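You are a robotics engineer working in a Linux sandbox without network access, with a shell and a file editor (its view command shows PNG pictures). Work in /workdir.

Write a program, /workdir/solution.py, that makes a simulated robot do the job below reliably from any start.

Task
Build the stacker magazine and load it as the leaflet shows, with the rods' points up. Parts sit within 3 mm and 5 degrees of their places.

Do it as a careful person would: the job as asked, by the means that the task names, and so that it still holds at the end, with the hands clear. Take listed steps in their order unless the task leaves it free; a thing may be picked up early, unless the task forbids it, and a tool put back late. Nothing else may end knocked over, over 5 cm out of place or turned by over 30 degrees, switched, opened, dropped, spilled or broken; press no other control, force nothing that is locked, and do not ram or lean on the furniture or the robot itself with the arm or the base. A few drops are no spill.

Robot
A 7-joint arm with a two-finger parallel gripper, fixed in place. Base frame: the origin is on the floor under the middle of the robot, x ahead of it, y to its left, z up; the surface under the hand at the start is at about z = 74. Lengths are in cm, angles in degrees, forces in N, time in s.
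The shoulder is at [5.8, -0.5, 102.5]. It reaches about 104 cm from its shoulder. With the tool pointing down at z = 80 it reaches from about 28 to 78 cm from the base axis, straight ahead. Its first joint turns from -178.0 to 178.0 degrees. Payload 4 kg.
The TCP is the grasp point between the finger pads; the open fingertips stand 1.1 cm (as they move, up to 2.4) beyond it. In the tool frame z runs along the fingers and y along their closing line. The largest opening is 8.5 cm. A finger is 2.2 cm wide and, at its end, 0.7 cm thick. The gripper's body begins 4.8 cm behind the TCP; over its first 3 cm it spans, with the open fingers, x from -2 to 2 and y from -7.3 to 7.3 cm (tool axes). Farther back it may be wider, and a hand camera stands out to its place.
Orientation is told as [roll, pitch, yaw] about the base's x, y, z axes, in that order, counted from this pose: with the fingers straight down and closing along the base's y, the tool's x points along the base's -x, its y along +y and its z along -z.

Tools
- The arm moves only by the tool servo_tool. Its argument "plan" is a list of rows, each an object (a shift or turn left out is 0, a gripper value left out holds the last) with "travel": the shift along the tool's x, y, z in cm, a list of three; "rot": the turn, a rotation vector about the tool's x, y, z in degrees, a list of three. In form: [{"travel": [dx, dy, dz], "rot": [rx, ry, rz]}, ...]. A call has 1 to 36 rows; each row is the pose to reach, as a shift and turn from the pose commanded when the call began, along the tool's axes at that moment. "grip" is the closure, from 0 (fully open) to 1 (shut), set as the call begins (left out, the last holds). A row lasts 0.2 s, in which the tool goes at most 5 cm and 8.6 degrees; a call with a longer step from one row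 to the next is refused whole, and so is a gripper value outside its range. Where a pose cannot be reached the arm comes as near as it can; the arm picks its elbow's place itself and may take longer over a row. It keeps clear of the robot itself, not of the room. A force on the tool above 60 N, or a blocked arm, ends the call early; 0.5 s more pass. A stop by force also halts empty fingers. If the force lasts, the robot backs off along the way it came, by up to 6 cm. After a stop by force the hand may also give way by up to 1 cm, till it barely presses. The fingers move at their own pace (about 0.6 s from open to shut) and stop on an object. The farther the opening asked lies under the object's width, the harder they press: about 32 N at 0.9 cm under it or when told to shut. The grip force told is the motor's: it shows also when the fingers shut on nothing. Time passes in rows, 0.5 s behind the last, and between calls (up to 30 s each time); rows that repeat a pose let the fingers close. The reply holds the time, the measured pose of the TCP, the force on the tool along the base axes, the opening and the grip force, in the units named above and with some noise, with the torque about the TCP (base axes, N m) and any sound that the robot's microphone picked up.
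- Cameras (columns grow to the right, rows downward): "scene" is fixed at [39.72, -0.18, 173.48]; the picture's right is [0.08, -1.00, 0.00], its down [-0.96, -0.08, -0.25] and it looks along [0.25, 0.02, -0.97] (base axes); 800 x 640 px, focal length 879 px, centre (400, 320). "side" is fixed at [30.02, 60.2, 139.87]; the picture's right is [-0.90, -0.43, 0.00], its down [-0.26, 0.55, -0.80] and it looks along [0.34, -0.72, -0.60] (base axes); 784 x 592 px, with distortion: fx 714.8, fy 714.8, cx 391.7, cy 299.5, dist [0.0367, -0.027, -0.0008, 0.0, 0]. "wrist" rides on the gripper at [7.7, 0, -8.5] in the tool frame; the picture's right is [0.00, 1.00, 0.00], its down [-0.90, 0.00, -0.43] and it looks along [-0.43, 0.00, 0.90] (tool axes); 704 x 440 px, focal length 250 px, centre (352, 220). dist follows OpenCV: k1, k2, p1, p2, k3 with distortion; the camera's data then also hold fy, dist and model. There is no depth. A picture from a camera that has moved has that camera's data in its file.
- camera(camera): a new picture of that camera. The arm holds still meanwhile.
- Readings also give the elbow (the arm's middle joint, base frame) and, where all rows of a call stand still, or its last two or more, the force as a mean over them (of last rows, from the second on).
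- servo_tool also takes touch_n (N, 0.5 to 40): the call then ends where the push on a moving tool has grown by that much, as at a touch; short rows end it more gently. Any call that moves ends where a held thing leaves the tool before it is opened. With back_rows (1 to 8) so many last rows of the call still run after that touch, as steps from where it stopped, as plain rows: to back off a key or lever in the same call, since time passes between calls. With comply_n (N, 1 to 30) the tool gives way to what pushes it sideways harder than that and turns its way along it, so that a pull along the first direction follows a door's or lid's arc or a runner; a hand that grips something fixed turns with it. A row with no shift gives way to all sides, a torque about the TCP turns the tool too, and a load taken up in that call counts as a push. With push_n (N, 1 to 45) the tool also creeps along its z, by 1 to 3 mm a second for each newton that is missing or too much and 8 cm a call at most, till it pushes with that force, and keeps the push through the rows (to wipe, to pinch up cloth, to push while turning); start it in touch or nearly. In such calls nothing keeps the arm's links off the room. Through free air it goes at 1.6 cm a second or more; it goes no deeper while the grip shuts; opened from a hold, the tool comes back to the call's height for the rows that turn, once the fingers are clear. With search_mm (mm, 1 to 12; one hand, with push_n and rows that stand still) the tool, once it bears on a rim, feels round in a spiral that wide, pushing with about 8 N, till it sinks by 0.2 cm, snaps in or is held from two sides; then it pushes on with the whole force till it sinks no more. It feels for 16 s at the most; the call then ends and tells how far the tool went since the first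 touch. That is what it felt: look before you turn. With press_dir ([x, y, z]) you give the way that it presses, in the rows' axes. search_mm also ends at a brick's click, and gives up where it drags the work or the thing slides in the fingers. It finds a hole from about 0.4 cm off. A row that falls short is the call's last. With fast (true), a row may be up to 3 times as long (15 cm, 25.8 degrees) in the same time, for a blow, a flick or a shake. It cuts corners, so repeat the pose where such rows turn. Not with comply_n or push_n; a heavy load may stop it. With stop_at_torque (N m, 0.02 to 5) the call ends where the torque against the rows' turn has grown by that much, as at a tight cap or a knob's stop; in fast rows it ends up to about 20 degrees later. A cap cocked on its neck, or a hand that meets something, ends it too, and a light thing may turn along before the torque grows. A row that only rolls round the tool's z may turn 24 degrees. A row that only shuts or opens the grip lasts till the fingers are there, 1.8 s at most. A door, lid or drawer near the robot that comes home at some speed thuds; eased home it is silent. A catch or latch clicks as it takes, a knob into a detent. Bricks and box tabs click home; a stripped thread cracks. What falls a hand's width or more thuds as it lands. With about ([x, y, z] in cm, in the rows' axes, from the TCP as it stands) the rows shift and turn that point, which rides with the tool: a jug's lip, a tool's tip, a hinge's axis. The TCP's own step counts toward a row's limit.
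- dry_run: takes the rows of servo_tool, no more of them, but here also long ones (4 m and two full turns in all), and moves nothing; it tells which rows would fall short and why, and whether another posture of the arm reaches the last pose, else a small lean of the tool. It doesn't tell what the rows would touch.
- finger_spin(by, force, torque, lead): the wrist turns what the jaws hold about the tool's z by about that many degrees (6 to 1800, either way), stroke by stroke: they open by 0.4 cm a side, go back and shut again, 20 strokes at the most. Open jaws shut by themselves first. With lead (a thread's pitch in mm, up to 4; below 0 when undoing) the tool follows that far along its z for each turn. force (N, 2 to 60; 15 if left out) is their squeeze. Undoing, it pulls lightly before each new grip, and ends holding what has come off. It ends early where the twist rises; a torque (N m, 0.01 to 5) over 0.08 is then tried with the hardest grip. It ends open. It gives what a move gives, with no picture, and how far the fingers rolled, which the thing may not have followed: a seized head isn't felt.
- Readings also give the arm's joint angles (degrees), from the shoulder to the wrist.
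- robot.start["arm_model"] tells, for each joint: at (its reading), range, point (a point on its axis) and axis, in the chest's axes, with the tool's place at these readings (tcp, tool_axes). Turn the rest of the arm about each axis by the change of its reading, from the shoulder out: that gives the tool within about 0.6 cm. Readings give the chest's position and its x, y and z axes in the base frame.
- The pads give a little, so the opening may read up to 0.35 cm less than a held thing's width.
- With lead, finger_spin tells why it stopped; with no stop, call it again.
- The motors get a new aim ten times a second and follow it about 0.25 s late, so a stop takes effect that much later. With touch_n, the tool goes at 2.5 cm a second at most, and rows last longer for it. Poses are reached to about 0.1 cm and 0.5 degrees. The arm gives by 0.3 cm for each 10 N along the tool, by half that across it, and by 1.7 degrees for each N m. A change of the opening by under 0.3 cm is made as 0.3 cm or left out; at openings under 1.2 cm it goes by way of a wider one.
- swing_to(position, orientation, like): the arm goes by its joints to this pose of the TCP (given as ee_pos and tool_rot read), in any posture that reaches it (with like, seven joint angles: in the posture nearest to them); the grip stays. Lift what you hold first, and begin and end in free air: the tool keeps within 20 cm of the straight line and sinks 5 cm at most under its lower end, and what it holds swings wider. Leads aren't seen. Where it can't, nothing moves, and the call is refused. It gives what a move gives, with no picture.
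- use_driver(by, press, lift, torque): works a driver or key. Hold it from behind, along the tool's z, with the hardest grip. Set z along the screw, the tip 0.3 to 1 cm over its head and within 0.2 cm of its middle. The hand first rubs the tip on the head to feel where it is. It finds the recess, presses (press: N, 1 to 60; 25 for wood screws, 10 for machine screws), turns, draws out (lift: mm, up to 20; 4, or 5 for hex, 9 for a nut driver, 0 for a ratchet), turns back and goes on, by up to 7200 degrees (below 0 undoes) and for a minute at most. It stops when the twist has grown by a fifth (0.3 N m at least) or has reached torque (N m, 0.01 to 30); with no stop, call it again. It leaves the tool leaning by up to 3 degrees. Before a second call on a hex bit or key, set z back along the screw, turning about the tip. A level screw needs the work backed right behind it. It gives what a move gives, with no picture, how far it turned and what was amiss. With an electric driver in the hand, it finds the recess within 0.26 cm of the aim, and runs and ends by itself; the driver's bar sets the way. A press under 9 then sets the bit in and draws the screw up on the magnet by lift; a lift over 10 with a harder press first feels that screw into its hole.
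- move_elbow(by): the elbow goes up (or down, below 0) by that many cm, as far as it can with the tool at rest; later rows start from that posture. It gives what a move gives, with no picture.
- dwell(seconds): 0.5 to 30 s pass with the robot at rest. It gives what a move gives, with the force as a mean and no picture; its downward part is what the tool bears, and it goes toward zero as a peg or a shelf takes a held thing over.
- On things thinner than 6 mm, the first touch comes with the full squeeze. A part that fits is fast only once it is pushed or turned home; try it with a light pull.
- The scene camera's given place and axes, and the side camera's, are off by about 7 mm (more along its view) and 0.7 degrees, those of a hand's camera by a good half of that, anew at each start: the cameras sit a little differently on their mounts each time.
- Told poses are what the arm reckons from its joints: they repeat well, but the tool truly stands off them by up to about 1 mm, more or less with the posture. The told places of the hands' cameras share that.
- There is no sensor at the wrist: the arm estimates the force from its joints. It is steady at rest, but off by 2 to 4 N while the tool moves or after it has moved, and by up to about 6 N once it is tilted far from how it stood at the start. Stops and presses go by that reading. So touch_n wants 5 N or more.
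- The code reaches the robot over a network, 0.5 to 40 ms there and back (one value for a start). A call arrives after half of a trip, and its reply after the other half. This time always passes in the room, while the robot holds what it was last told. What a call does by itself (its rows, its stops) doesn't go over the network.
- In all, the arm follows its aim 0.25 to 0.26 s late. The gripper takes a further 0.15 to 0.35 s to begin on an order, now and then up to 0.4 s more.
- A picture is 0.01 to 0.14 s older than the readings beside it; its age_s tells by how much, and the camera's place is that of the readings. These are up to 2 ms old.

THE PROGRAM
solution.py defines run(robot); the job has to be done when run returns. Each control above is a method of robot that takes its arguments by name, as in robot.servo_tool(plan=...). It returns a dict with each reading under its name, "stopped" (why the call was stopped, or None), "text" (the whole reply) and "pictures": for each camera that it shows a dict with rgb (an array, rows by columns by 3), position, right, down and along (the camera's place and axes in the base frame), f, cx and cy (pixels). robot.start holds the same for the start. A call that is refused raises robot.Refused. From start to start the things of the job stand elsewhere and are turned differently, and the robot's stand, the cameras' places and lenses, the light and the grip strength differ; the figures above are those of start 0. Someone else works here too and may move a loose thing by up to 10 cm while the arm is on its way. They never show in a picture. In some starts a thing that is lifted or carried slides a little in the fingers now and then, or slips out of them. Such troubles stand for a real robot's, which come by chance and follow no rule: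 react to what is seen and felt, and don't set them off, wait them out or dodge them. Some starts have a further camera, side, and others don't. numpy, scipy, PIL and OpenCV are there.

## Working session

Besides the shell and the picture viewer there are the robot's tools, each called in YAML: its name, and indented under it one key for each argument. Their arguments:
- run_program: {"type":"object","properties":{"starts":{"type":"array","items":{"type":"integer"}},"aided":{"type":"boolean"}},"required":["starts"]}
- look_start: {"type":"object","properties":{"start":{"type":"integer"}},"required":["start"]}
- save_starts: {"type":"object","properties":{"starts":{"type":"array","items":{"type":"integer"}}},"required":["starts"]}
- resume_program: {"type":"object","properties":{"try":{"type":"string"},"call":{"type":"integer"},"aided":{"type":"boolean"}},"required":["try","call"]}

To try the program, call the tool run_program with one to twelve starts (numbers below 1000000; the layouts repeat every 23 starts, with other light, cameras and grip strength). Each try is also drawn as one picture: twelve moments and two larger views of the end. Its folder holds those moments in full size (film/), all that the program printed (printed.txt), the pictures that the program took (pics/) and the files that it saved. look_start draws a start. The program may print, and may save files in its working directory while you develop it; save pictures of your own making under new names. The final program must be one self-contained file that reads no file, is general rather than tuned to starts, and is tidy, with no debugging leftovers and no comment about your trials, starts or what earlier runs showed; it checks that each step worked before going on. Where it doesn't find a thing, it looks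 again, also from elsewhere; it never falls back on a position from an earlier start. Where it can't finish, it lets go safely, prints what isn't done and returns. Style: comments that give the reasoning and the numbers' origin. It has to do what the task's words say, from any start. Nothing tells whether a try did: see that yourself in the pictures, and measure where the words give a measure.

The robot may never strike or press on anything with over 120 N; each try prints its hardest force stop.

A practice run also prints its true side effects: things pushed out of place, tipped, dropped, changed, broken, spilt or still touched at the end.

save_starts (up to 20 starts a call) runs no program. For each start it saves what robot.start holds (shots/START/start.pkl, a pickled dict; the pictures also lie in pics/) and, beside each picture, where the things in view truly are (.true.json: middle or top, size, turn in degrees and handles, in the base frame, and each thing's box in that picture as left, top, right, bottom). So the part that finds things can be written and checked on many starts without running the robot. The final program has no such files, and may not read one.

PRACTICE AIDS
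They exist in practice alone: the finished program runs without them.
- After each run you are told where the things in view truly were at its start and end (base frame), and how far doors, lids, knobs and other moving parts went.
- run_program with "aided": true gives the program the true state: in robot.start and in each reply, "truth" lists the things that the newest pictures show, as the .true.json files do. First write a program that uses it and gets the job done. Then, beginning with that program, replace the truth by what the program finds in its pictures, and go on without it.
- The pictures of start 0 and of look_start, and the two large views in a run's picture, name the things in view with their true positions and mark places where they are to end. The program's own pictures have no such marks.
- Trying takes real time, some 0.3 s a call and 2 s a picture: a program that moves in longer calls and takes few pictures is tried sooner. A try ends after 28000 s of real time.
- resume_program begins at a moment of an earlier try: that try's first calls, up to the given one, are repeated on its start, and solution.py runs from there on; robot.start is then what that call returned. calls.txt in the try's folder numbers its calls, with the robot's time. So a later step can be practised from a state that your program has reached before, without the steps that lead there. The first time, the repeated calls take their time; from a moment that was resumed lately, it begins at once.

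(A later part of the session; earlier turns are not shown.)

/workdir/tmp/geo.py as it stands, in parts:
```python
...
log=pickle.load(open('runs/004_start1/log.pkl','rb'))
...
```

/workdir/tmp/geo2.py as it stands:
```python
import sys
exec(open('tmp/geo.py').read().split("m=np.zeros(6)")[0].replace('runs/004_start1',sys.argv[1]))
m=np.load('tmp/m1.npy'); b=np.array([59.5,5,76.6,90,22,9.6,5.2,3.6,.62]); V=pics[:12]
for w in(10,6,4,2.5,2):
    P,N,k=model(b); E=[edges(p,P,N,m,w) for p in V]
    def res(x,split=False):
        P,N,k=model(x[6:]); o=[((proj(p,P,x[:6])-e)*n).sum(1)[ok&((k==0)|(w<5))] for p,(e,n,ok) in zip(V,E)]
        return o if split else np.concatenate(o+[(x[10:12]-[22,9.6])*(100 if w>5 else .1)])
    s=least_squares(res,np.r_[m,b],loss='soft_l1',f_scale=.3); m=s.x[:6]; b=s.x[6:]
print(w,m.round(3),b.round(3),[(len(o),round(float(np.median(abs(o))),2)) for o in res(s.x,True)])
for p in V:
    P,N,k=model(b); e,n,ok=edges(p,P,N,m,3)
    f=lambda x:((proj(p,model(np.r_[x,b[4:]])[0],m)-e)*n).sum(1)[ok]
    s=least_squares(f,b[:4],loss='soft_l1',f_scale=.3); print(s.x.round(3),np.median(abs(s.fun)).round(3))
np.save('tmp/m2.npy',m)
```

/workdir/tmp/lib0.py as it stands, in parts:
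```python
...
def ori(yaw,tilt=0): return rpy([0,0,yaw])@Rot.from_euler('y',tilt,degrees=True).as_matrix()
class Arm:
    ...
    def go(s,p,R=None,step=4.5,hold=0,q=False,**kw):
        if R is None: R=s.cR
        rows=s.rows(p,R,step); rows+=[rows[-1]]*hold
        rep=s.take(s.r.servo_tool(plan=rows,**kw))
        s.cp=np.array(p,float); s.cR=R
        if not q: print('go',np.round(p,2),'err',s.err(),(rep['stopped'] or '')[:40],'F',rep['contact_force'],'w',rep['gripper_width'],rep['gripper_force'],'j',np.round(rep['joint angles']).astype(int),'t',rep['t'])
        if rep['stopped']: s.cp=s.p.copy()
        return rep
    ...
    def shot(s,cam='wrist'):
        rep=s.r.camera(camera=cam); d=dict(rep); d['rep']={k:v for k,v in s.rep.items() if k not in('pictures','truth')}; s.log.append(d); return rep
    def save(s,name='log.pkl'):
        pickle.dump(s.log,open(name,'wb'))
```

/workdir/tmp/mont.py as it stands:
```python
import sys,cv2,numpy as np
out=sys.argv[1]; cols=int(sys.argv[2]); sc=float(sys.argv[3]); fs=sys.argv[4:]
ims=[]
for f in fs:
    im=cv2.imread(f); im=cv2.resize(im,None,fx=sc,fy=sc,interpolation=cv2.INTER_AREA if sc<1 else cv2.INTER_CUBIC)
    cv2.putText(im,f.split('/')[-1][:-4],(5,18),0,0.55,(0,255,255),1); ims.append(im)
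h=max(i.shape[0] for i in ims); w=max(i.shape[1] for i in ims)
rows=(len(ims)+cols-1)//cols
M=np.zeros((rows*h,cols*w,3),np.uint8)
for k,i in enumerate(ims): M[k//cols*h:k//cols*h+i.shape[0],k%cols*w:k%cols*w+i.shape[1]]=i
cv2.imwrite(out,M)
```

```bash
cd /workdir; cut -c1-200 runs/007_start1/printed.txt | head -24; P=runs/007_start1/pics; F=($(ls $P/*wrist.png)); echo ${#F[@]}; python3 tmp/mont.py tmp/a.png 3 0.9 ${F[@]: -17:3} ${F[@]: -13:4} ${F[@]: -8:8}
```

```text
go [72.14  2.98 76.25] err [ 0.06 -0.04  0.07] [ 0.12 -0.08 -0.2 ]  F [0.1, 0.3, 0.3] w 7.2 0.1 j [  8  64  16  52 -16  65 -73] t 154.2
['contact_force: [0.1, 0.4, 0.3]', 'mean force: [0.11, 0.35, 0.31]', 'torque: [-0.18, 0.08, -0.14]']
grip 1 5.73 36.4 F [0.5, 1.0, 0.4] [ 0.06 -0.04  0.07] [ 0.16 -0.27 -0.1 ] 157.5
go [72.14  2.98 80.  ] err [ 0.01 -0.03  0.08] [ 0.14 -0.17 -0.1 ]  F [-0.7, 0.6, -2.6] w 5.73 37.1 j [  8  62  16  51 -15  69 -73] t 158.9
['contact_force: [-0.4, 0.7, -2.4]', 'mean force: [-0.35, 0.71, -2.39]', 'torque: [-0.07, 0.07, -0.07]']
go [59.44  5.18 86.5 ] err [ 0.03 -0.06  0.04] [-0.1 -0.2 -0.2]  F [1.5, -1.3, -2.0] w 5.73 37.1 j [ 17  41  20  83 -15  58 -84] t 163.1
go [59.44  5.18 78.5 ] err [ 0.09 -0.02  0.41] [-0.1 -0.2 -0.1] stopped in row 32: the force on the tool F [1.5, 0.7, 0.0] w 5.73 36.7 j [ 16  48  18  87 -18  48 -82] t 170.3
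[59.53  5.16 78.91]
grip 0.20000000000000007 6.81 0.1 F [1.0, 0.6, 0.9] [-0.04  0.07  0.03] [-0.1 -0.2 -0.1] 171.5
go [59.53  5.16 87.91] err [-0.15 -0.03 -0.01] [-0.1 -0.2 -0.1]  F [0.7, 0.8, 0.2] w 6.76 0.1 j [ 17  40  20  82 -15  60 -84] t 172.4
go [ 42.34 -13.62  76.99] err [-0.03  0.02 -0.1 ] [ 0.1 -0.4 -0.3]  F [0.0, -0.2, -1.4] w 6.76 0.1 j [-22  37  -1 118   1  25  19] t 178.7
grip 1 4.99 36.3 F [1.5, 0.3, -1.9] [-0.05  0.05 -0.1 ] [ 0.1 -0.4  0.1] 180.3
go [ 42.34 -13.62  81.  ] err [-0.05  0.02 -0.05] [ 0.1 -0.4  0.1]  F [0.7, 1.6, -1.7] w 4.99 36.8 j [-22  31  -2 116   1  32  20] t 181.4
go [59.44  2.58 86.94] err [-0.06  0.   -0.01] [-0.1  0.   0. ]  F [0.4, 1.5, -0.1] w 4.99 36.8 j [ 15  41  21  83 -15  59 -81] t 186.4
go [59.44  2.58 80.04] err [0.02 0.   0.27] [-0.2 -0.2 -0.1]  F [-1.4, -2.2, 6.1] w 4.99 36.5 j [ 14  46  19  87 -18  50 -79] t 192.5
   expected 80.39 [59.46  2.58 80.31]
grip 0.2941176470588235 5.96 0.1 F [-0.9, -1.2, 2.6] [0.02 0.   0.26] [-0.1 -0.2 -0.1] 194.1
go [59.44  2.58 88.  ] err [-0.08  0.    0.04] [-0.2 -0.2 -0.1]  F [-1.3, 1.4, -0.1] w 5.96 0.0 j [ 15  40  21  83 -15  60 -81] t 195.4
go [ 41.54 -25.42  76.99] err [-0.09  0.05 -0.05] [ 0.1 -0.1  0. ]  F [-1.1, 0.6, -0.8] w 6.76 0.2 j [-36  40  -1 108   1  32  35] t 201.6
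grip 1 4.99 36.7 F [-1.1, 0.1, -1.1] [-0.08  0.02 -0.04] [ 0.1 -0.1  0. ] 203.2
go [ 41.54 -25.42  81.  ] err [-0.05  0.02  0.  ] [ 0.1 -0.2  0. ]  F [-1.2, 1.6, 0.8] w 4.99 37.0 j [-36  35  -1 107   1  38  35] t 204.3
go [59.44  7.78 86.94] err [-0.1   0.04 -0.03] [-0.2 -0.1  0.2]  F [1.5, 1.8, -0.9] w 4.99 36.9 j [ 20  41  21  82 -16  59 -86] t 210.6
go [59.44  7.78 80.04] err [-0.02  0.03  0.33] [-0.1 -0.3  0.2]  F [-0.8, 0.4, 4.4] w 4.99 36.4 j [ 19  46  19  86 -18  50 -84] t 216.7
   expected 80.39 [59.42  7.81 80.37]
17
```

View /workdir/tmp/a.png

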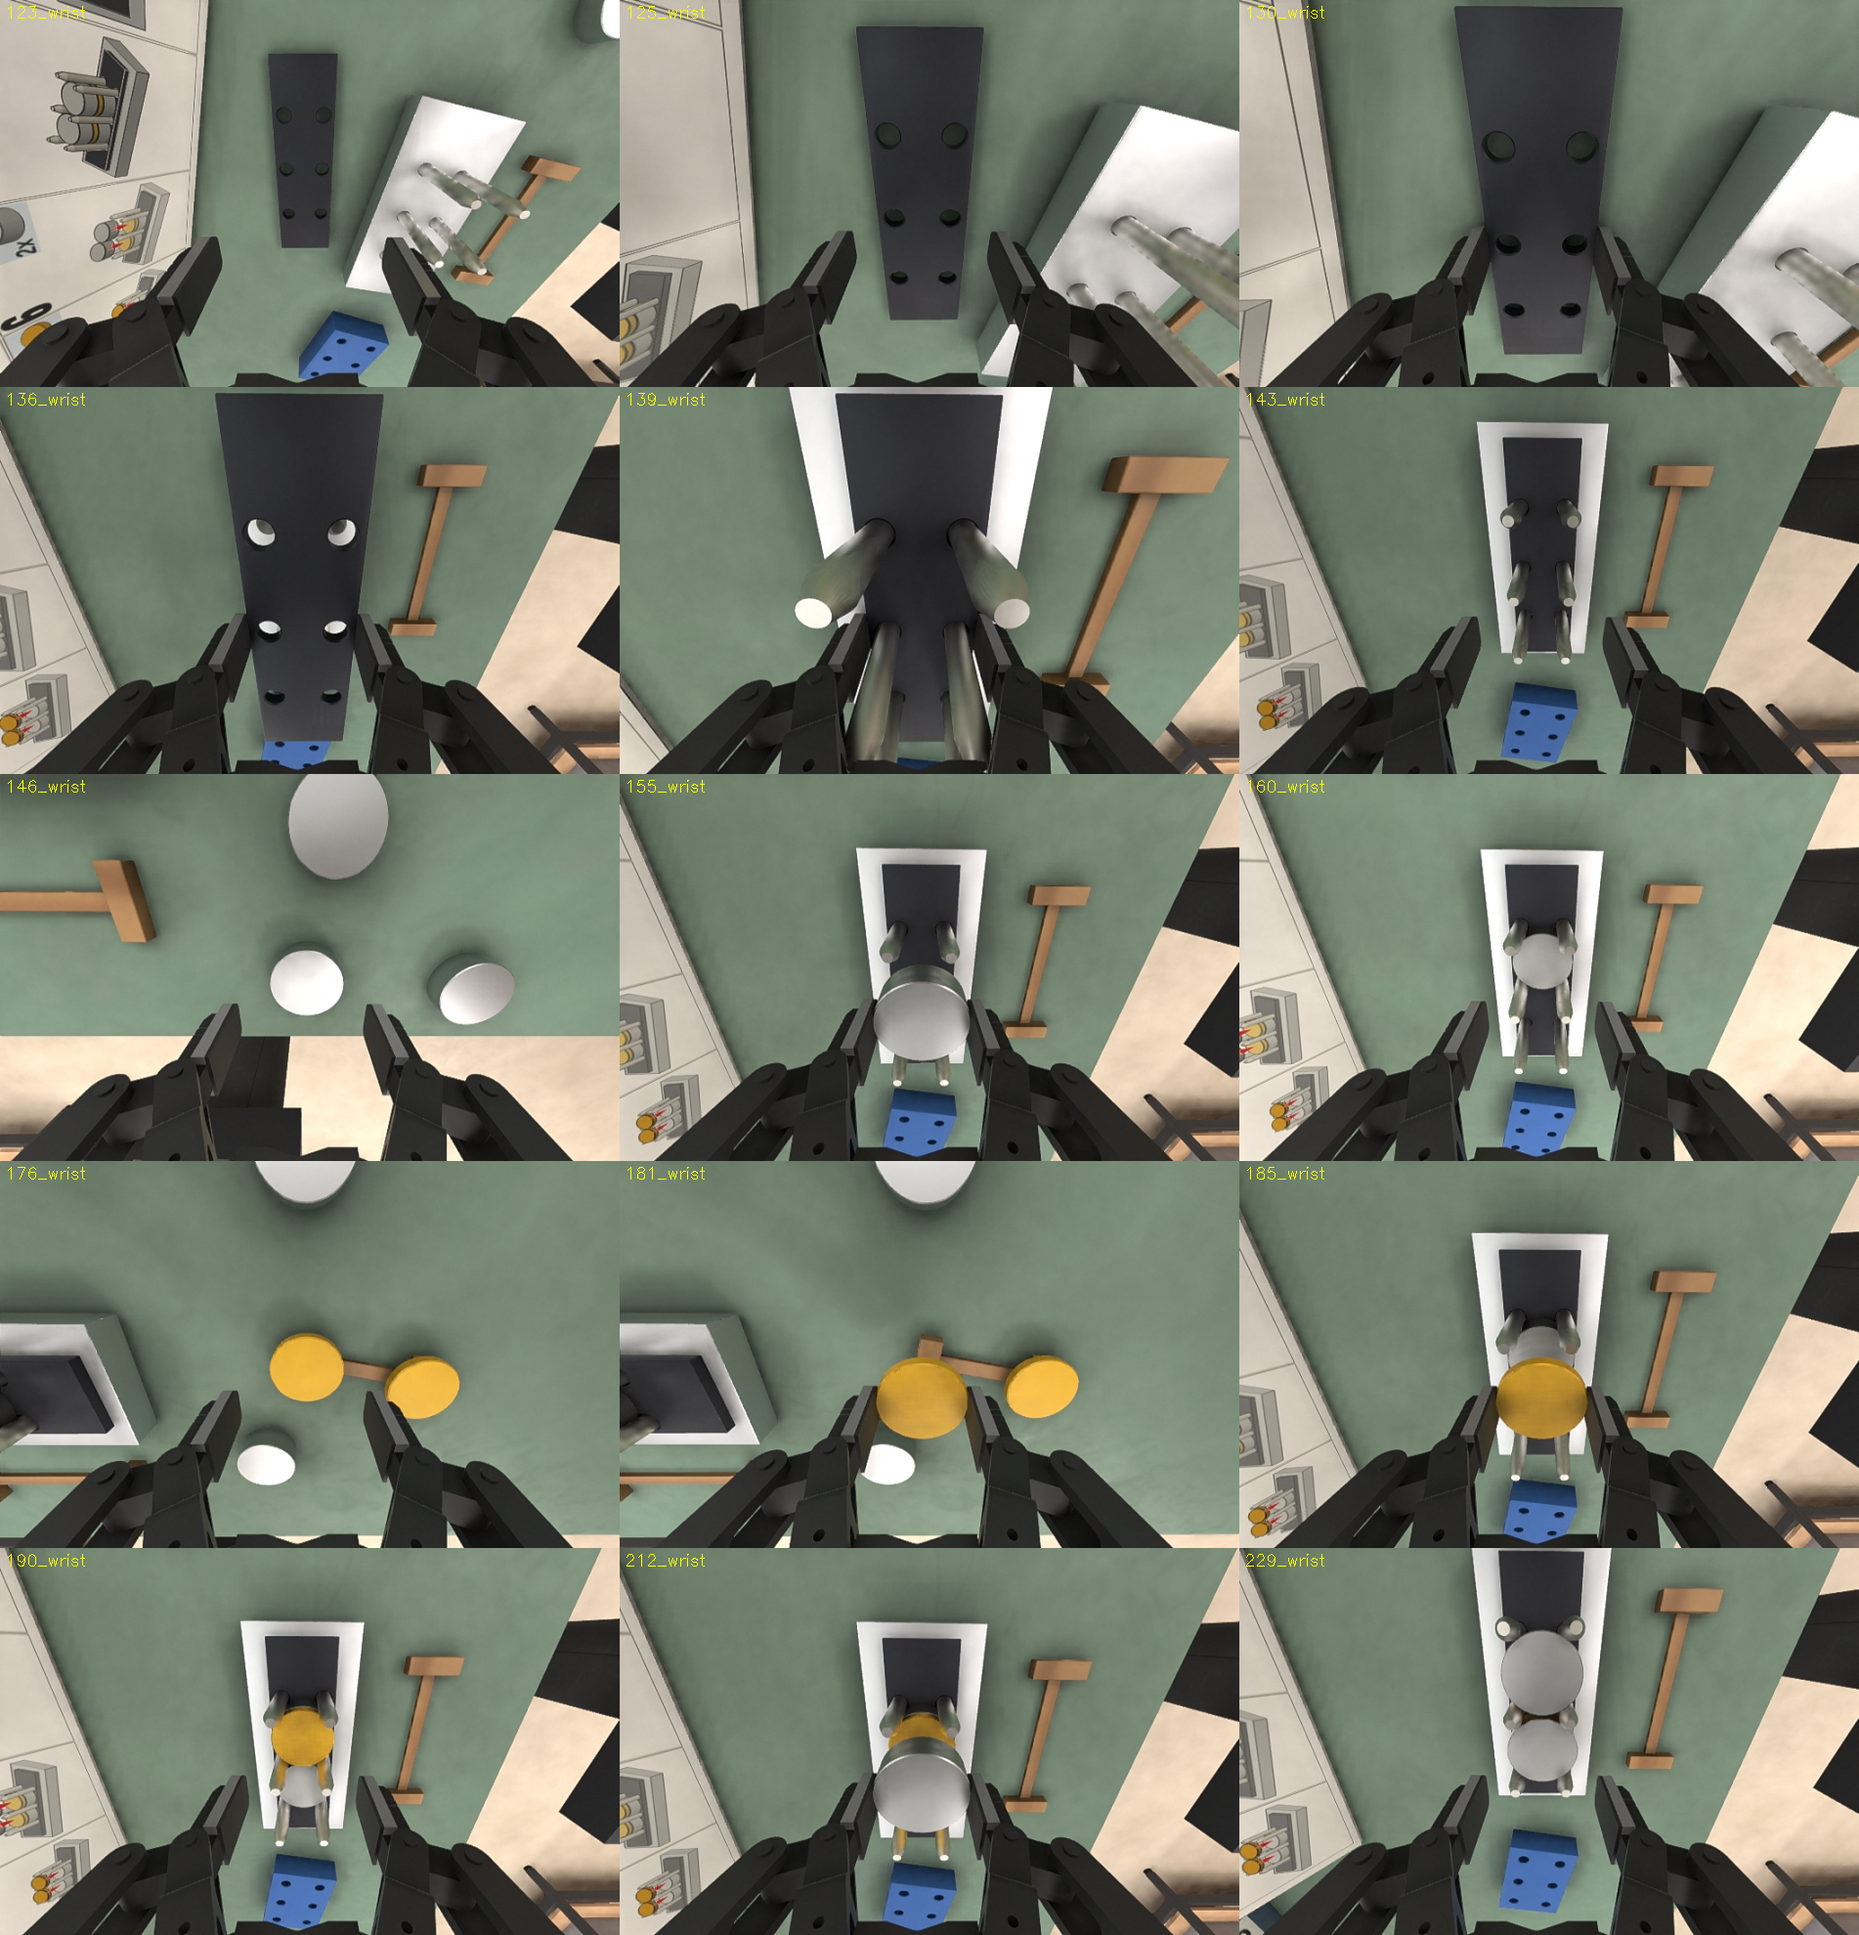

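```bash
cd /workdir; cat tmp/lib0.py > solution.py; cat >> solution.py <<'E'
def run(robot):
    a=Arm(robot)
    j7=robot.start['joint angles'][6]
    p=a.p.copy(); p[2]=100
    if j7>0:
        a.go([52,p[1],100],ori(270),q=1); a.go([52,p[1],100],ori(180),q=1)
    for y in ([36,14,-8,-30] if p[1]>0 else [-30,-8,14,36]):
        a.go([58,y,100],ori(90),hold=1,q=1); a.shot()
    print(robot.start['joint angles'],a.rep['joint angles'])
    a.shot('scene')
    a.save()
E
```

```text
(no output)
```

run_program:
  starts: [115,116,117,118,119,120,121,122,123,124,125,126]
  aided: true

```text
start 115: the program ran to its end; ended at 9 s after 9 calls; force stops 0; side effects: none; picture: runs/008_start115/film.png
truly, at the start (base frame, cm): guide rod middle [70.4, 25.8, 78.9], turned -93.0 degrees; guide rod middle [70.1, 21.2, 78.9], turned -93.0 degrees; guide rod middle [69.9, 16.6, 78.9], turned -93.0 degrees; guide rod middle [75.2, 25.5, 78.9], turned -93.0 degrees; guide rod middle [74.9, 20.9, 78.9], turned -93.0 degrees; guide rod middle [74.7, 16.3, 78.9], turned -93.0 degrees; lift plate middle [53.6, -17.0, 74.4], turned -176.0 degrees; sawn slug middle [75.6, 5.0, 75.0], turned 140.0 degrees; sawn slug middle [75.6, -6.4, 75.0], turned -113.0 degrees; spacer disc middle [76.8, -13.9, 75.6], turned -94.0 degrees; sawn slug middle [41.9, 1.2, 75.0], turned -76.0 degrees; sawn slug middle [51.5, -27.3, 75.0], turned 27.0 degrees; spacer disc middle [76.1, -22.3, 75.6], turned -94.0 degrees; plate rest middle [52.5, 0.0, 74.6], turned -90.0 degrees; magazine base middle [64.5, 0.0, 75.3], turned -90.0 degrees
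truly, at the end (base frame, cm): guide rod middle [70.4, 25.8, 78.9], turned -93.0 degrees; guide rod middle [70.1, 21.2, 78.9], turned -93.0 degrees; guide rod middle [69.9, 16.6, 78.9], turned -93.0 degrees; guide rod middle [75.2, 25.5, 78.9], turned -93.0 degrees; guide rod middle [74.9, 20.9, 78.9], turned -93.0 degrees; guide rod middle [74.7, 16.3, 78.9], turned -93.0 degrees; lift plate middle [53.6, -17.0, 74.4], turned -176.0 degrees; sawn slug middle [75.6, 5.0, 75.0], turned 140.0 degrees; sawn slug middle [75.6, -6.4, 75.0], turned -113.0 degrees; spacer disc middle [76.8, -13.9, 75.6], turned -94.0 degrees; sawn slug middle [41.9, 1.2, 75.0], turned -76.0 degrees; sawn slug middle [51.5, -27.3, 75.0], turned 27.0 degrees; spacer disc middle [76.1, -22.3, 75.6], turned -94.0 degrees; rod block middle [72.5, 21.0, 75.5], turned -93.0 degrees; magazine base middle [64.5, 0.0, 75.3], turned -90.0 degrees; plate rest middle [52.5, 0.0, 74.6], turned -90.0 degrees
[6.8, 14.8, 39.9, 86.4, -9.5, 82.2, -146.5] [39.3, 49.3, 15.3, 39.5, -11.5, 92.4, -119.6]

start 116: the program ran to its end; ended at 15 s after 11 calls; force stops 0; side effects: none; picture: runs/008_start116/film.png
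truly, at the start (base frame, cm): guide rod middle [59.0, 36.0, 78.9], turned -101.0 degrees; guide rod middle [58.1, 31.5, 78.9], turned -101.0 degrees; guide rod middle [57.2, 27.0, 78.9], turned -101.0 degrees; guide rod middle [63.7, 35.1, 78.9], turned -101.0 degrees; guide rod middle [62.8, 30.6, 78.9], turned -101.0 degrees; guide rod middle [61.9, 26.1, 78.9], turned -101.0 degrees; lift plate middle [72.2, 2.9, 74.4], turned -78.0 degrees; sawn slug middle [42.4, -13.8, 75.0], turned -49.0 degrees; sawn slug middle [41.6, -25.6, 75.0], turned 93.0 degrees; spacer disc middle [60.9, -18.7, 75.6], turned -101.0 degrees; sawn slug middle [51.5, -15.3, 75.0], turned 45.0 degrees; sawn slug middle [72.8, -18.6, 75.0], turned 24.0 degrees; spacer disc middle [59.3, -27.0, 75.6], turned -101.0 degrees; rod block middle [60.4, 31.1, 75.5], turned -101.0 degrees; plate rest middle [47.5, 5.0, 74.6], turned -90.0 degrees
truly, at the end (base frame, cm): guide rod middle [59.0, 36.0, 78.9], turned -101.0 degrees; guide rod middle [58.1, 31.5, 78.9], turned -101.0 degrees; guide rod middle [57.2, 27.0, 78.9], turned -101.0 degrees; guide rod middle [63.7, 35.1, 78.9], turned -101.0 degrees; guide rod middle [62.8, 30.6, 78.9], turned -101.0 degrees; guide rod middle [61.9, 26.1, 78.9], turned -101.0 degrees; lift plate middle [72.2, 2.9, 74.4], turned -78.0 degrees; sawn slug middle [42.4, -13.8, 75.0], turned -49.0 degrees; sawn slug middle [41.6, -25.6, 75.0], turned 93.0 degrees; spacer disc middle [60.9, -18.7, 75.6], turned -101.0 degrees; sawn slug middle [51.5, -15.3, 75.0], turned 45.0 degrees; sawn slug middle [72.8, -18.6, 75.0], turned 24.0 degrees; spacer disc middle [59.3, -27.0, 75.6], turned -101.0 degrees; pad rest middle [60.1, -22.8, 74.6], turned -101.0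 degrees; magazine base middle [59.5, 5.0, 75.3], turned -90.0 degrees; plate rest middle [47.5, 5.0, 74.6], turned -90.0 degrees
[50.1, 16.2, -0.8, 89.9, 0.3, 74.0, 129.1] [-10.4, 48.6, 53.1, 52.5, -37.1, 92.7, -40.3]

start 117: the program ran to its end; ended at 14 s after 11 calls; force stops 0; side effects: none; picture: runs/008_start117/film.png
truly, at the start (base frame, cm): guide rod middle [59.0, 36.0, 78.9], turned -122.0 degrees; guide rod middle [56.6, 32.1, 78.9], turned -122.0 degrees; guide rod middle [54.1, 28.2, 78.9], turned -122.0 degrees; guide rod middle [63.1, 33.5, 78.9], turned -122.0 degrees; guide rod middle [60.6, 29.6, 78.9], turned -122.0 degrees; guide rod middle [58.2, 25.7, 78.9], turned -122.0 degrees; lift plate middle [41.0, 6.9, 75.6], turned -97.0 degrees; sawn slug middle [40.4, -11.7, 75.0], turned 46.0 degrees; sawn slug middle [51.7, -12.5, 75.0], turned -56.0 degrees; spacer disc middle [63.1, -5.9, 75.6], turned -97.0 degrees; sawn slug middle [38.9, -24.3, 75.0], turned -172.0 degrees; sawn slug middle [57.8, -28.6, 75.0], turned -119.0 degrees; spacer disc middle [62.1, -14.2, 75.6], turned -97.0 degrees; rod block middle [58.6, 30.8, 75.5], turned -122.0 degrees; plate rest middle [41.0, 6.9, 74.6], turned -97.0 degrees
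truly, at the end (base frame, cm): guide rod middle [59.0, 36.0, 78.9], turned -122.0 degrees; guide rod middle [56.6, 32.1, 78.9], turned -122.0 degrees; guide rod middle [54.1, 28.2, 78.9], turned -122.0 degrees; guide rod middle [63.1, 33.5, 78.9], turned -122.0 degrees; guide rod middle [60.6, 29.6, 78.9], turned -122.0 degrees; guide rod middle [58.2, 25.7, 78.9], turned -122.0 degrees; lift plate middle [41.0, 6.9, 75.6], turned -97.0 degrees; sawn slug middle [40.4, -11.7, 75.0], turned 46.0 degrees; sawn slug middle [51.7, -12.5, 75.0], turned -56.0 degrees; spacer disc middle [63.1, -5.9, 75.6], turned -97.0 degrees; sawn slug middle [38.9, -24.3, 75.0], turned -172.0 degrees; sawn slug middle [57.8, -28.6, 75.0], turned -119.0 degrees; spacer disc middle [62.1, -14.2, 75.6], turned -97.0 degrees; pad rest middle [62.6, -10.1, 74.6], turned -97.0 degrees
[59.7, 18.0, -2.0, 90.4, 0.6, 71.6, 118.1] [-10.4, 48.4, 52.2, 52.6, -36.2, 92.3, -40.6]

start 118: the program ran to its end; ended at 9 s after 9 calls; force stops 0; side effects: none; picture: runs/008_start118/film.png
truly, at the start (base frame, cm): guide rod middle [56.9, 29.2, 78.9], turned -77.0 degrees; guide rod middle [57.9, 24.7, 78.9], turned -77.0 degrees; guide rod middle [59.0, 20.2, 78.9], turned -77.0 degrees; guide rod middle [61.6, 30.3, 78.9], turned -77.0 degrees; guide rod middle [62.6, 25.8, 78.9], turned -77.0 degrees; guide rod middle [63.7, 21.3, 78.9], turned -77.0 degrees; lift plate middle [63.9, 4.5, 75.6], turned -96.0 degrees; sawn slug middle [53.2, 10.5, 75.0], turned -81.0 degrees; sawn slug middle [65.5, -12.8, 75.0], turned -8.0 degrees; spacer disc middle [77.5, -12.9, 75.6], turned -110.0 degrees; sawn slug middle [87.1, -20.6, 75.0], turned 134.0 degrees; sawn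 slug middle [65.2, -25.5, 75.0], turned 105.0 degrees; spacer disc middle [74.7, -20.7, 75.6], turned -110.0 degrees
truly, at the end (base frame, cm): guide rod middle [56.9, 29.2, 78.9], turned -77.0 degrees; guide rod middle [57.9, 24.7, 78.9], turned -77.0 degrees; guide rod middle [59.0, 20.2, 78.9], turned -77.0 degrees; guide rod middle [61.6, 30.3, 78.9], turned -77.0 degrees; guide rod middle [62.6, 25.8, 78.9], turned -77.0 degrees; guide rod middle [63.7, 21.3, 78.9], turned -77.0 degrees; lift plate middle [63.9, 4.5, 75.6], turned -96.0 degrees; sawn slug middle [53.2, 10.5, 75.0], turned -81.0 degrees; sawn slug middle [65.5, -12.8, 75.0], turned -8.0 degrees; spacer disc middle [77.5, -12.9, 75.6], turned -110.0 degrees; sawn slug middle [87.1, -20.6, 75.0], turned 134.0 degrees; sawn slug middle [65.2, -25.5, 75.0], turned 105.0 degrees; spacer disc middle [74.7, -20.7, 75.6], turned -110.0 degrees; rod block middle [60.3, 25.2, 75.5], turned -77.0 degrees; plate rest middle [63.9, 4.5, 74.6], turned -96.0 degrees; magazine base middle [74.5, 5.0, 75.3], turned -90.0 degrees
[-36.8, 15.6, 8.0, 80.3, -2.2, 84.3, -135.3] [30.5, 50.0, -13.5, 38.6, 10.5, 92.3, -128.9]

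start 119: the program ran to its end; ended at 14 s after 11 calls; force stops 0; side effects: none; picture: runs/008_start119/film.png
truly, at the start (base frame, cm): guide rod middle [49.3, 23.6, 78.9], turned -53.0 degrees; guide rod middle [52.1, 19.9, 78.9], turned -53.0 degrees; guide rod middle [54.9, 16.2, 78.9], turned -53.0 degrees; guide rod middle [53.2, 26.4, 78.9], turned -53.0 degrees; guide rod middle [55.9, 22.8, 78.9], turned -53.0 degrees; guide rod middle [58.7, 19.1, 78.9], turned -53.0 degrees; lift plate middle [50.5, 0.5, 75.1], turned -122.0 degrees; sawn slug middle [60.3, -16.3, 75.0], turned 42.0 degrees; sawn slug middle [78.1, -2.7, 75.0], turned 56.0 degrees; spacer disc middle [72.1, -16.4, 75.6], turned -62.0 degrees; sawn slug middle [45.9, -28.4, 75.0], turned 64.0 degrees; sawn slug middle [50.5, -19.4, 75.0], turned -108.0 degrees; spacer disc middle [76.1, -23.8, 75.6], turned -62.0 degrees; plate rest middle [52.5, 0.0, 74.6], turned -90.0 degrees; magazine base middle [64.5, 0.0, 75.3], turned -90.0 degrees; rod block middle [54.0, 21.3, 75.5], turned -53.0 degrees
truly, at the end (base frame, cm): guide rod middle [49.3, 23.6, 78.9], turned -53.0 degrees; guide rod middle [52.1, 19.9, 78.9], turned -53.0 degrees; guide rod middle [54.9, 16.2, 78.9], turned -53.0 degrees; guide rod middle [53.2, 26.4, 78.9], turned -53.0 degrees; guide rod middle [55.9, 22.8, 78.9], turned -53.0 degrees; guide rod middle [58.7, 19.1, 78.9], turned -53.0 degrees; lift plate middle [50.5, 0.5, 75.1], turned -122.0 degrees; sawn slug middle [60.3, -16.3, 75.0], turned 42.0 degrees; sawn slug middle [78.1, -2.7, 75.0], turned 56.0 degrees; spacer disc middle [72.1, -16.4, 75.6], turned -62.0 degrees; sawn slug middle [45.9, -28.4, 75.0], turned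 64.0 degrees; sawn slug middle [50.5, -19.4, 75.0], turned -108.0 degrees; spacer disc middle [76.1, -23.8, 75.6], turned -62.0 degrees; rod block middle [54.0, 21.3, 75.5], turned -53.0 degrees; magazine base middle [64.5, 0.0, 75.3], turned -90.0 degrees; plate rest middle [52.5, 0.0, 74.6], turned -90.0 degrees
[-42.1, 46.1, -82.7, 80.9, 45.6, 91.1, 143.8] [30.9, 49.8, -11.8, 38.8, 8.8, 92.0, -128.2]

start 120: the program ran to its end; ended at 9 s after 9 calls; force stops 0; side effects: none; picture: runs/008_start120/film.png
truly, at the start (base frame, cm): guide rod middle [48.1, 39.6, 78.9], turned -98.0 degrees; guide rod middle [47.5, 35.0, 78.9], turned -98.0 degrees; guide rod middle [46.9, 30.5, 78.9], turned -98.0 degrees; guide rod middle [52.9, 38.9, 78.9], turned -98.0 degrees; guide rod middle [52.2, 34.4, 78.9], turned -98.0 degrees; guide rod middle [51.6, 29.8, 78.9], turned -98.0 degrees; lift plate middle [46.0, 10.7, 75.6], turned -79.0 degrees; sawn slug middle [46.4, -7.3, 75.0], turned -175.0 degrees; sawn slug middle [52.5, -31.2, 75.0], turned 10.0 degrees; spacer disc middle [65.5, -11.3, 75.6], turned -94.0 degrees; sawn slug middle [56.3, -8.7, 75.0], turned -163.0 degrees; sawn slug middle [49.4, -19.3, 75.0], turned 62.0 degrees; spacer disc middle [65.0, -19.6, 75.6], turned -94.0 degrees; pad rest middle [65.2, -15.4, 74.6], turned -94.0 degrees; plate rest middle [46.0, 10.7, 74.6], turned -79.0 degrees; magazine base middle [59.5, 10.0, 75.3], turned -90.0 degrees
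truly, at the end (base frame, cm): guide rod middle [48.1, 39.6, 78.9], turned -98.0 degrees; guide rod middle [47.5, 35.0, 78.9], turned -98.0 degrees; guide rod middle [46.9, 30.5, 78.9], turned -98.0 degrees; guide rod middle [52.9, 38.9, 78.9], turned -98.0 degrees; guide rod middle [52.2, 34.4, 78.9], turned -98.0 degrees; guide rod middle [51.6, 29.8, 78.9], turned -98.0 degrees; lift plate middle [46.0, 10.7, 75.6], turned -79.0 degrees; sawn slug middle [46.4, -7.3, 75.0], turned -175.0 degrees; sawn slug middle [52.5, -31.2, 75.0], turned 10.0 degrees; spacer disc middle [65.5, -11.3, 75.6], turned -94.0 degrees; sawn slug middle [56.3, -8.7, 75.0], turned -163.0 degrees; sawn slug middle [49.4, -19.3, 75.0], turned 62.0 degrees; spacer disc middle [65.0, -19.6, 75.6], turned -94.0 degrees; rod block middle [49.9, 34.7, 75.5], turned -98.0 degrees; magazine base middle [59.5, 10.0, 75.3], turned -90.0 degrees; plate rest middle [46.0, 10.7, 74.6], turned -79.0 degrees
[-0.8, 23.0, 38.9, 85.8, -14.6, 76.3, -138.9] [38.8, 49.1, 13.6, 39.6, -10.3, 92.0, -120.2]

start 121: the program ran to its end; ended at 16 s after 11 calls; force stops 0; side effects: none; picture: runs/008_start121/film.png
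truly, at the start (base frame, cm): guide rod middle [62.6, 36.5, 78.9], turned -89.0 degrees; guide rod middle [62.7, 31.9, 78.9], turned -89.0 degrees; guide rod middle [62.8, 27.3, 78.9], turned -89.0 degrees; guide rod middle [67.4, 36.6, 78.9], turned -89.0 degrees; guide rod middle [67.5, 32.0, 78.9], turned -89.0 degrees; guide rod middle [67.6, 27.4, 78.9], turned -89.0 degrees; lift plate middle [55.9, 10.8, 75.6], turned 85.0 degrees; sawn slug middle [81.4, 5.4, 75.0], turned -96.0 degrees; sawn slug middle [83.4, 18.1, 75.0], turned -66.0 degrees; spacer disc middle [71.2, -11.3, 75.6], turned -98.0 degrees; sawn slug middle [55.5, -13.4, 75.0], turned -72.0 degrees; sawn slug middle [82.9, -11.6, 75.0], turned -110.0 degrees; spacer disc middle [70.0, -19.7, 75.6], turned -98.0 degrees; plate rest middle [57.5, 10.0, 74.6], turned -90.0 degrees; magazine base middle [69.5, 10.0, 75.3], turned -90.0 degrees; pad rest middle [70.6, -15.5, 74.6], turned -98.0 degrees
truly, at the end (base frame, cm): guide rod middle [62.6, 36.5, 78.9], turned -89.0 degrees; guide rod middle [62.7, 31.9, 78.9], turned -89.0 degrees; guide rod middle [62.8, 27.3, 78.9], turned -89.0 degrees; guide rod middle [67.4, 36.6, 78.9], turned -89.0 degrees; guide rod middle [67.5, 32.0, 78.9], turned -89.0 degrees; guide rod middle [67.6, 27.4, 78.9], turned -89.0 degrees; lift plate middle [55.9, 10.8, 75.6], turned 85.0 degrees; sawn slug middle [81.4, 5.4, 75.0], turned -96.0 degrees; sawn slug middle [83.4, 18.1, 75.0], turned -66.0 degrees; spacer disc middle [71.2, -11.3, 75.6], turned -98.0 degrees; sawn slug middle [55.5, -13.4, 75.0], turned -72.0 degrees; sawn slug middle [82.9, -11.6, 75.0], turned -110.0 degrees; spacer disc middle [70.0, -19.7, 75.6], turned -98.0 degrees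; pad rest middle [70.6, -15.5, 74.6], turned -98.0 degrees
[-45.8, 46.7, -97.5, 90.7, 46.4, 94.9, 130.2] [-37.4, 44.2, -18.5, 50.9, 12.9, 86.4, -66.9]

start 122: the program ran to its end; ended at 15 s after 11 calls; force stops 0; side effects: none; picture: runs/008_start122/film.png
truly, at the start (base frame, cm): guide rod middle [59.8, 36.7, 78.9], turned -89.0 degrees; guide rod middle [59.9, 32.1, 78.9], turned -89.0 degrees; guide rod middle [59.9, 27.5, 78.9], turned -89.0 degrees; guide rod middle [64.6, 36.7, 78.9], turned -89.0 degrees; guide rod middle [64.7, 32.1, 78.9], turned -89.0 degrees; guide rod middle [64.7, 27.5, 78.9], turned -89.0 degrees; lift plate middle [54.6, 12.3, 75.2], turned 53.0 degrees; sawn slug middle [53.2, -3.1, 75.0], turned -15.0 degrees; sawn slug middle [81.9, 13.4, 75.0], turned 83.0 degrees; spacer disc middle [76.5, -10.0, 75.6], turned -62.0 degrees; sawn slug middle [65.8, -11.5, 75.0], turned -83.0 degrees; sawn slug middle [60.5, -27.2, 75.0], turned 45.0 degrees; spacer disc middle [80.4, -17.4, 75.6], turned -62.0 degrees; plate rest middle [57.0, 9.9, 74.6], turned -91.0 degrees; magazine base middle [69.5, 10.0, 75.3], turned -90.0 degrees; rod block middle [62.3, 32.1, 75.5], turned -89.0 degrees
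truly, at the end (base frame, cm): guide rod middle [59.8, 36.7, 78.9], turned -89.0 degrees; guide rod middle [59.9, 32.1, 78.9], turned -89.0 degrees; guide rod middle [59.9, 27.5, 78.9], turned -89.0 degrees; guide rod middle [64.6, 36.7, 78.9], turned -89.0 degrees; guide rod middle [64.7, 32.1, 78.9], turned -89.0 degrees; guide rod middle [64.7, 27.5, 78.9], turned -89.0 degrees; lift plate middle [54.6, 12.3, 75.2], turned 53.0 degrees; sawn slug middle [53.2, -3.1, 75.0], turned -15.0 degrees; sawn slug middle [81.9, 13.4, 75.0], turned 83.0 degrees; spacer disc middle [76.5, -10.0, 75.6], turned -62.0 degrees; sawn slug middle [65.8, -11.5, 75.0], turned -83.0 degrees; sawn slug middle [60.5, -27.2, 75.0], turned 45.0 degrees; spacer disc middle [80.4, -17.4, 75.6], turned -62.0 degrees; pad rest middle [78.5, -13.7, 74.6], turned -62.0 degrees
[-32.7, 24.9, -69.6, 82.4, 23.3, 88.5, 144.4] [-27.5, 42.9, 6.2, 51.6, -4.1, 85.8, -57.7]

start 123: the program ran to its end; ended at 9 s after 9 calls; force stops 0; side effects: none; picture: runs/008_start123/film.png
truly, at the start (base frame, cm): guide rod middle [46.1, 26.2, 78.9], turned -79.0 degrees; guide rod middle [47.0, 21.7, 78.9], turned -79.0 degrees; guide rod middle [47.9, 17.2, 78.9], turned -79.0 degrees; guide rod middle [50.9, 27.1, 78.9], turned -79.0 degrees; guide rod middle [51.7, 22.6, 78.9], turned -79.0 degrees; guide rod middle [52.6, 18.1, 78.9], turned -79.0 degrees; lift plate middle [44.2, -5.2, 74.4], turned 93.0 degrees; sawn slug middle [54.8, -32.8, 75.0], turned -20.0 degrees; sawn slug middle [79.4, 3.3, 75.0], turned -111.0 degrees; spacer disc middle [76.5, -15.5, 75.6], turned -85.0 degrees; sawn slug middle [85.0, -25.6, 75.0], turned 25.0 degrees; sawn slug middle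 [53.6, -15.6, 75.0], turned 139.0 degrees; spacer disc middle [77.2, -23.9, 75.6], turned -85.0 degrees; plate rest middle [52.5, 0.0, 74.6], turned -90.0 degrees
truly, at the end (base frame, cm): guide rod middle [46.1, 26.2, 78.9], turned -79.0 degrees; guide rod middle [47.0, 21.7, 78.9], turned -79.0 degrees; guide rod middle [47.9, 17.2, 78.9], turned -79.0 degrees; guide rod middle [50.9, 27.1, 78.9], turned -79.0 degrees; guide rod middle [51.7, 22.6, 78.9], turned -79.0 degrees; guide rod middle [52.6, 18.1, 78.9], turned -79.0 degrees; lift plate middle [44.2, -5.2, 74.4], turned 93.0 degrees; sawn slug middle [54.8, -32.8, 75.0], turned -20.0 degrees; sawn slug middle [79.4, 3.3, 75.0], turned -111.0 degrees; spacer disc middle [76.5, -15.5, 75.6], turned -85.0 degrees; sawn slug middle [85.0, -25.6, 75.0], turned 25.0 degrees; sawn slug middle [53.6, -15.6, 75.0], turned 139.0 degrees; spacer disc middle [77.2, -23.9, 75.6], turned -85.0 degrees; rod block middle [49.4, 22.2, 75.5], turned -79.0 degrees; magazine base middle [64.5, 0.0, 75.3], turned -90.0 degrees; plate rest middle [52.5, 0.0, 74.6], turned -90.0 degrees
[-30.1, 18.9, 12.9, 89.3, -4.4, 72.2, -136.4] [32.1, 49.5, -8.3, 39.1, 6.3, 91.7, -127.2]

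start 124: the program ran to its end; ended at 9 s after 9 calls; force stops 0; side effects: none; picture: runs/008_start124/film.png
truly, at the start (base frame, cm): guide rod middle [54.5, 40.7, 78.9], turned -72.0 degrees; guide rod middle [55.9, 36.3, 78.9], turned -72.0 degrees; guide rod middle [57.4, 31.9, 78.9], turned -72.0 degrees; guide rod middle [59.1, 42.1, 78.9], turned -72.0 degrees; guide rod middle [60.5, 37.8, 78.9], turned -72.0 degrees; guide rod middle [61.9, 33.4, 78.9], turned -72.0 degrees; lift plate middle [49.2, 11.3, 75.6], turned -89.0 degrees; sawn slug middle [71.4, 13.0, 75.0], turned 77.0 degrees; sawn slug middle [41.0, 13.7, 75.0], turned 110.0 degrees; spacer disc middle [54.8, -6.8, 75.6], turned -100.0 degrees; sawn slug middle [77.0, -10.7, 75.0], turned -34.0 degrees; sawn slug middle [44.2, -11.7, 75.0], turned -77.0 degrees; spacer disc middle [53.4, -15.1, 75.6], turned -100.0 degrees; pad rest middle [54.1, -11.0, 74.6], turned -100.0 degrees; magazine base middle [59.5, 10.0, 75.3], turned -90.0 degrees; plate rest middle [49.2, 11.3, 74.6], turned -89.0 degrees
truly, at the end (base frame, cm): guide rod middle [54.5, 40.7, 78.9], turned -72.0 degrees; guide rod middle [55.9, 36.3, 78.9], turned -72.0 degrees; guide rod middle [57.4, 31.9, 78.9], turned -72.0 degrees; guide rod middle [59.1, 42.1, 78.9], turned -72.0 degrees; guide rod middle [60.5, 37.8, 78.9], turned -72.0 degrees; guide rod middle [61.9, 33.4, 78.9], turned -72.0 degrees; lift plate middle [49.2, 11.3, 75.6], turned -89.0 degrees; sawn slug middle [71.4, 13.0, 75.0], turned 77.0 degrees; sawn slug middle [41.0, 13.7, 75.0], turned 110.0 degrees; spacer disc middle [54.8, -6.8, 75.6], turned -100.0 degrees; sawn slug middle [77.0, -10.7, 75.0],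 turned -34.0 degrees; sawn slug middle [44.2, -11.7, 75.0], turned -77.0 degrees; spacer disc middle [53.4, -15.1, 75.6], turned -100.0 degrees; rod block middle [58.2, 37.0, 75.5], turned -72.0 degrees; magazine base middle [59.5, 10.0, 75.3], turned -90.0 degrees; leaflet middle [88.4, 20.3, 87.3], turned -95.0 degrees
[-5.8, 29.0, 34.6, 81.9, -16.6, 74.2, -138.5] [37.4, 49.0, 9.3, 39.7, -7.1, 91.5, -121.8]

start 125: the program ran to its end; ended at 15 s after 11 calls; force stops 0; side effects: none; picture: runs/008_start125/film.png
truly, at the start (base frame, cm): guide rod middle [65.6, 35.5, 78.9], turned -59.0 degrees; guide rod middle [68.0, 31.6, 78.9], turned -59.0 degrees; guide rod middle [70.4, 27.6, 78.9], turned -59.0 degrees; guide rod middle [69.7, 38.0, 78.9], turned -59.0 degrees; guide rod middle [72.1, 34.1, 78.9], turned -59.0 degrees; guide rod middle [74.5, 30.1, 78.9], turned -59.0 degrees; lift plate middle [54.4, 0.8, 75.6], turned -93.0 degrees; sawn slug middle [53.0, 21.3, 75.0], turned -42.0 degrees; sawn slug middle [77.6, 5.7, 75.0], turned -43.0 degrees; spacer disc middle [70.9, -10.5, 75.6], turned -69.0 degrees; sawn slug middle [44.0, 4.9, 75.0], turned -78.0 degrees; sawn slug middle [60.1, -14.9, 75.0], turned -179.0 degrees; spacer disc middle [73.9, -18.3, 75.6], turned -69.0 degrees; plate rest middle [54.4, 0.8, 74.6], turned -93.0 degrees; magazine base middle [64.5, 10.0, 75.3], turned -90.0 degrees
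truly, at the end (base frame, cm): guide rod middle [65.6, 35.5, 78.9], turned -59.0 degrees; guide rod middle [68.0, 31.6, 78.9], turned -59.0 degrees; guide rod middle [70.4, 27.6, 78.9], turned -59.0 degrees; guide rod middle [69.7, 38.0, 78.9], turned -59.0 degrees; guide rod middle [72.1, 34.1, 78.9], turned -59.0 degrees; guide rod middle [74.5, 30.1, 78.9], turned -59.0 degrees; lift plate middle [54.4, 0.8, 75.6], turned -93.0 degrees; sawn slug middle [53.0, 21.3, 75.0], turned -42.0 degrees; sawn slug middle [77.6, 5.7, 75.0], turned -43.0 degrees; spacer disc middle [70.9, -10.5, 75.6], turned -69.0 degrees; sawn slug middle [44.0, 4.9, 75.0], turned -78.0 degrees; sawn slug middle [60.1, -14.9, 75.0], turned -179.0 degrees; spacer disc middle [73.9, -18.3, 75.6], turned -69.0 degrees; pad rest middle [72.4, -14.4, 74.6], turned -69.0 degrees; plate rest middle [54.4, 0.8, 74.6], turned -93.0 degrees
[3.8, 15.2, -30.8, 82.5, 7.7, 84.5, 145.5] [-18.1, 44.3, 29.9, 52.2, -20.5, 87.7, -48.6]

start 126: the program ran to its end; ended at 14 s after 11 calls; force stops 0; side effects: none; picture: runs/008_start126/film.png
truly, at the start (base frame, cm): guide rod middle [45.6, 39.5, 78.9], turned -84.0 degrees; guide rod middle [46.0, 34.9, 78.9], turned -84.0 degrees; guide rod middle [46.5, 30.3, 78.9], turned -84.0 degrees; guide rod middle [50.4, 40.0, 78.9], turned -84.0 degrees; guide rod middle [50.8, 35.4, 78.9], turned -84.0 degrees; guide rod middle [51.3, 30.8, 78.9], turned -84.0 degrees; lift plate middle [39.2, 4.6, 75.4], turned -80.0 degrees; sawn slug middle [40.4, -10.2, 75.0], turned 98.0 degrees; sawn slug middle [70.4, 3.4, 75.0], turned 158.0 degrees; spacer disc middle [52.9, -7.2, 75.6], turned -120.0 degrees; sawn slug middle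 [68.4, -10.1, 75.0], turned 123.0 degrees; sawn slug middle [55.1, -26.7, 75.0], turned 159.0 degrees; spacer disc middle [48.7, -14.5, 75.6], turned -120.0 degrees; rod block middle [48.4, 35.1, 75.5], turned -84.0 degrees; plate rest middle [42.5, 10.0, 74.6], turned -90.0 degrees
truly, at the end (base frame, cm): guide rod middle [45.6, 39.5, 78.9], turned -84.0 degrees; guide rod middle [46.0, 34.9, 78.9], turned -84.0 degrees; guide rod middle [46.5, 30.3, 78.9], turned -84.0 degrees; guide rod middle [50.4, 40.0, 78.9], turned -84.0 degrees; guide rod middle [50.8, 35.4, 78.9], turned -84.0 degrees; guide rod middle [51.3, 30.8, 78.9], turned -84.0 degrees; lift plate middle [39.2, 4.6, 75.4], turned -80.0 degrees; sawn slug middle [40.4, -10.2, 75.0], turned 98.0 degrees; sawn slug middle [70.4, 3.4, 75.0], turned 158.0 degrees; spacer disc middle [52.9, -7.2, 75.6], turned -120.0 degrees; sawn slug middle [68.4, -10.1, 75.0], turned 123.0 degrees; sawn slug middle [55.1, -26.7, 75.0], turned 159.0 degrees; spacer disc middle [48.7, -14.5, 75.6], turned -120.0 degrees; pad rest middle [50.8, -10.8, 74.6], turned -120.0 degrees
[54.8, 16.0, -1.4, 85.5, 0.3, 78.5, 123.8] [-10.6, 48.3, 52.0, 52.6, -36.0, 92.2, -40.9]
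```

```bash
cd /workdir
P=runs/008_start118/pics; Q=runs/008_start126/pics; python3 tmp/mont.py tmp/a.png 4 0.68 $(ls $P/*wrist.png | tail -4) $(ls $Q/*wrist.png | tail -4) $(ls runs/008_start121/pics/*wrist.png | tail -4); python3 - <<'E'
import pickle,glob
for f in sorted(glob.glob('runs/008*/log.pkl')):
    L=pickle.load(open(f,'rb')); d={}
    for l in L:
        for t in l['truth']: d[t['name']]=t
    print(f[5:17],d.get('leaflet'),d.get('magazine base',{}).get('centre'))
E
```

```text
008_start115 None [64.5, 0.0, 75.3]
008_start116 None [59.5, 5.0, 75.3]
008_start117 {'name': 'leaflet', 'centre': [83.3, 21.1, 87.3], 'size': [42.0, 19.3, 26.5], 'yaw': -77.0, 'tilt': 0, 'foot_top_z': [74.0, 100.5]} [54.5, 10.0, 75.3]
008_start118 None [74.5, 5.0, 75.3]
008_start119 None [64.5, 0.0, 75.3]
008_start120 None [59.5, 10.0, 75.3]
008_start121 None [69.5, 10.0, 75.3]
008_start122 None [69.5, 10.0, 75.3]
008_start123 None [64.5, 0.0, 75.3]
008_start124 {'name': 'leaflet', 'centre': [88.4, 20.3, 87.3], 'size': [42.0, 19.3, 26.5], 'yaw': -95.0, 'tilt': 0, 'foot_top_z': [74.0, 100.5]} [59.5, 10.0, 75.3]
008_start125 None [64.5, 10.0, 75.3]
008_start126 {'name': 'leaflet', 'centre': [85.6, 21.8, 87.3], 'size': [42.0, 19.3, 26.5], 'yaw': -90.0, 'tilt': 0, 'foot_top_z': [74.0, 100.5]} [54.5, 10.0, 75.3]
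```

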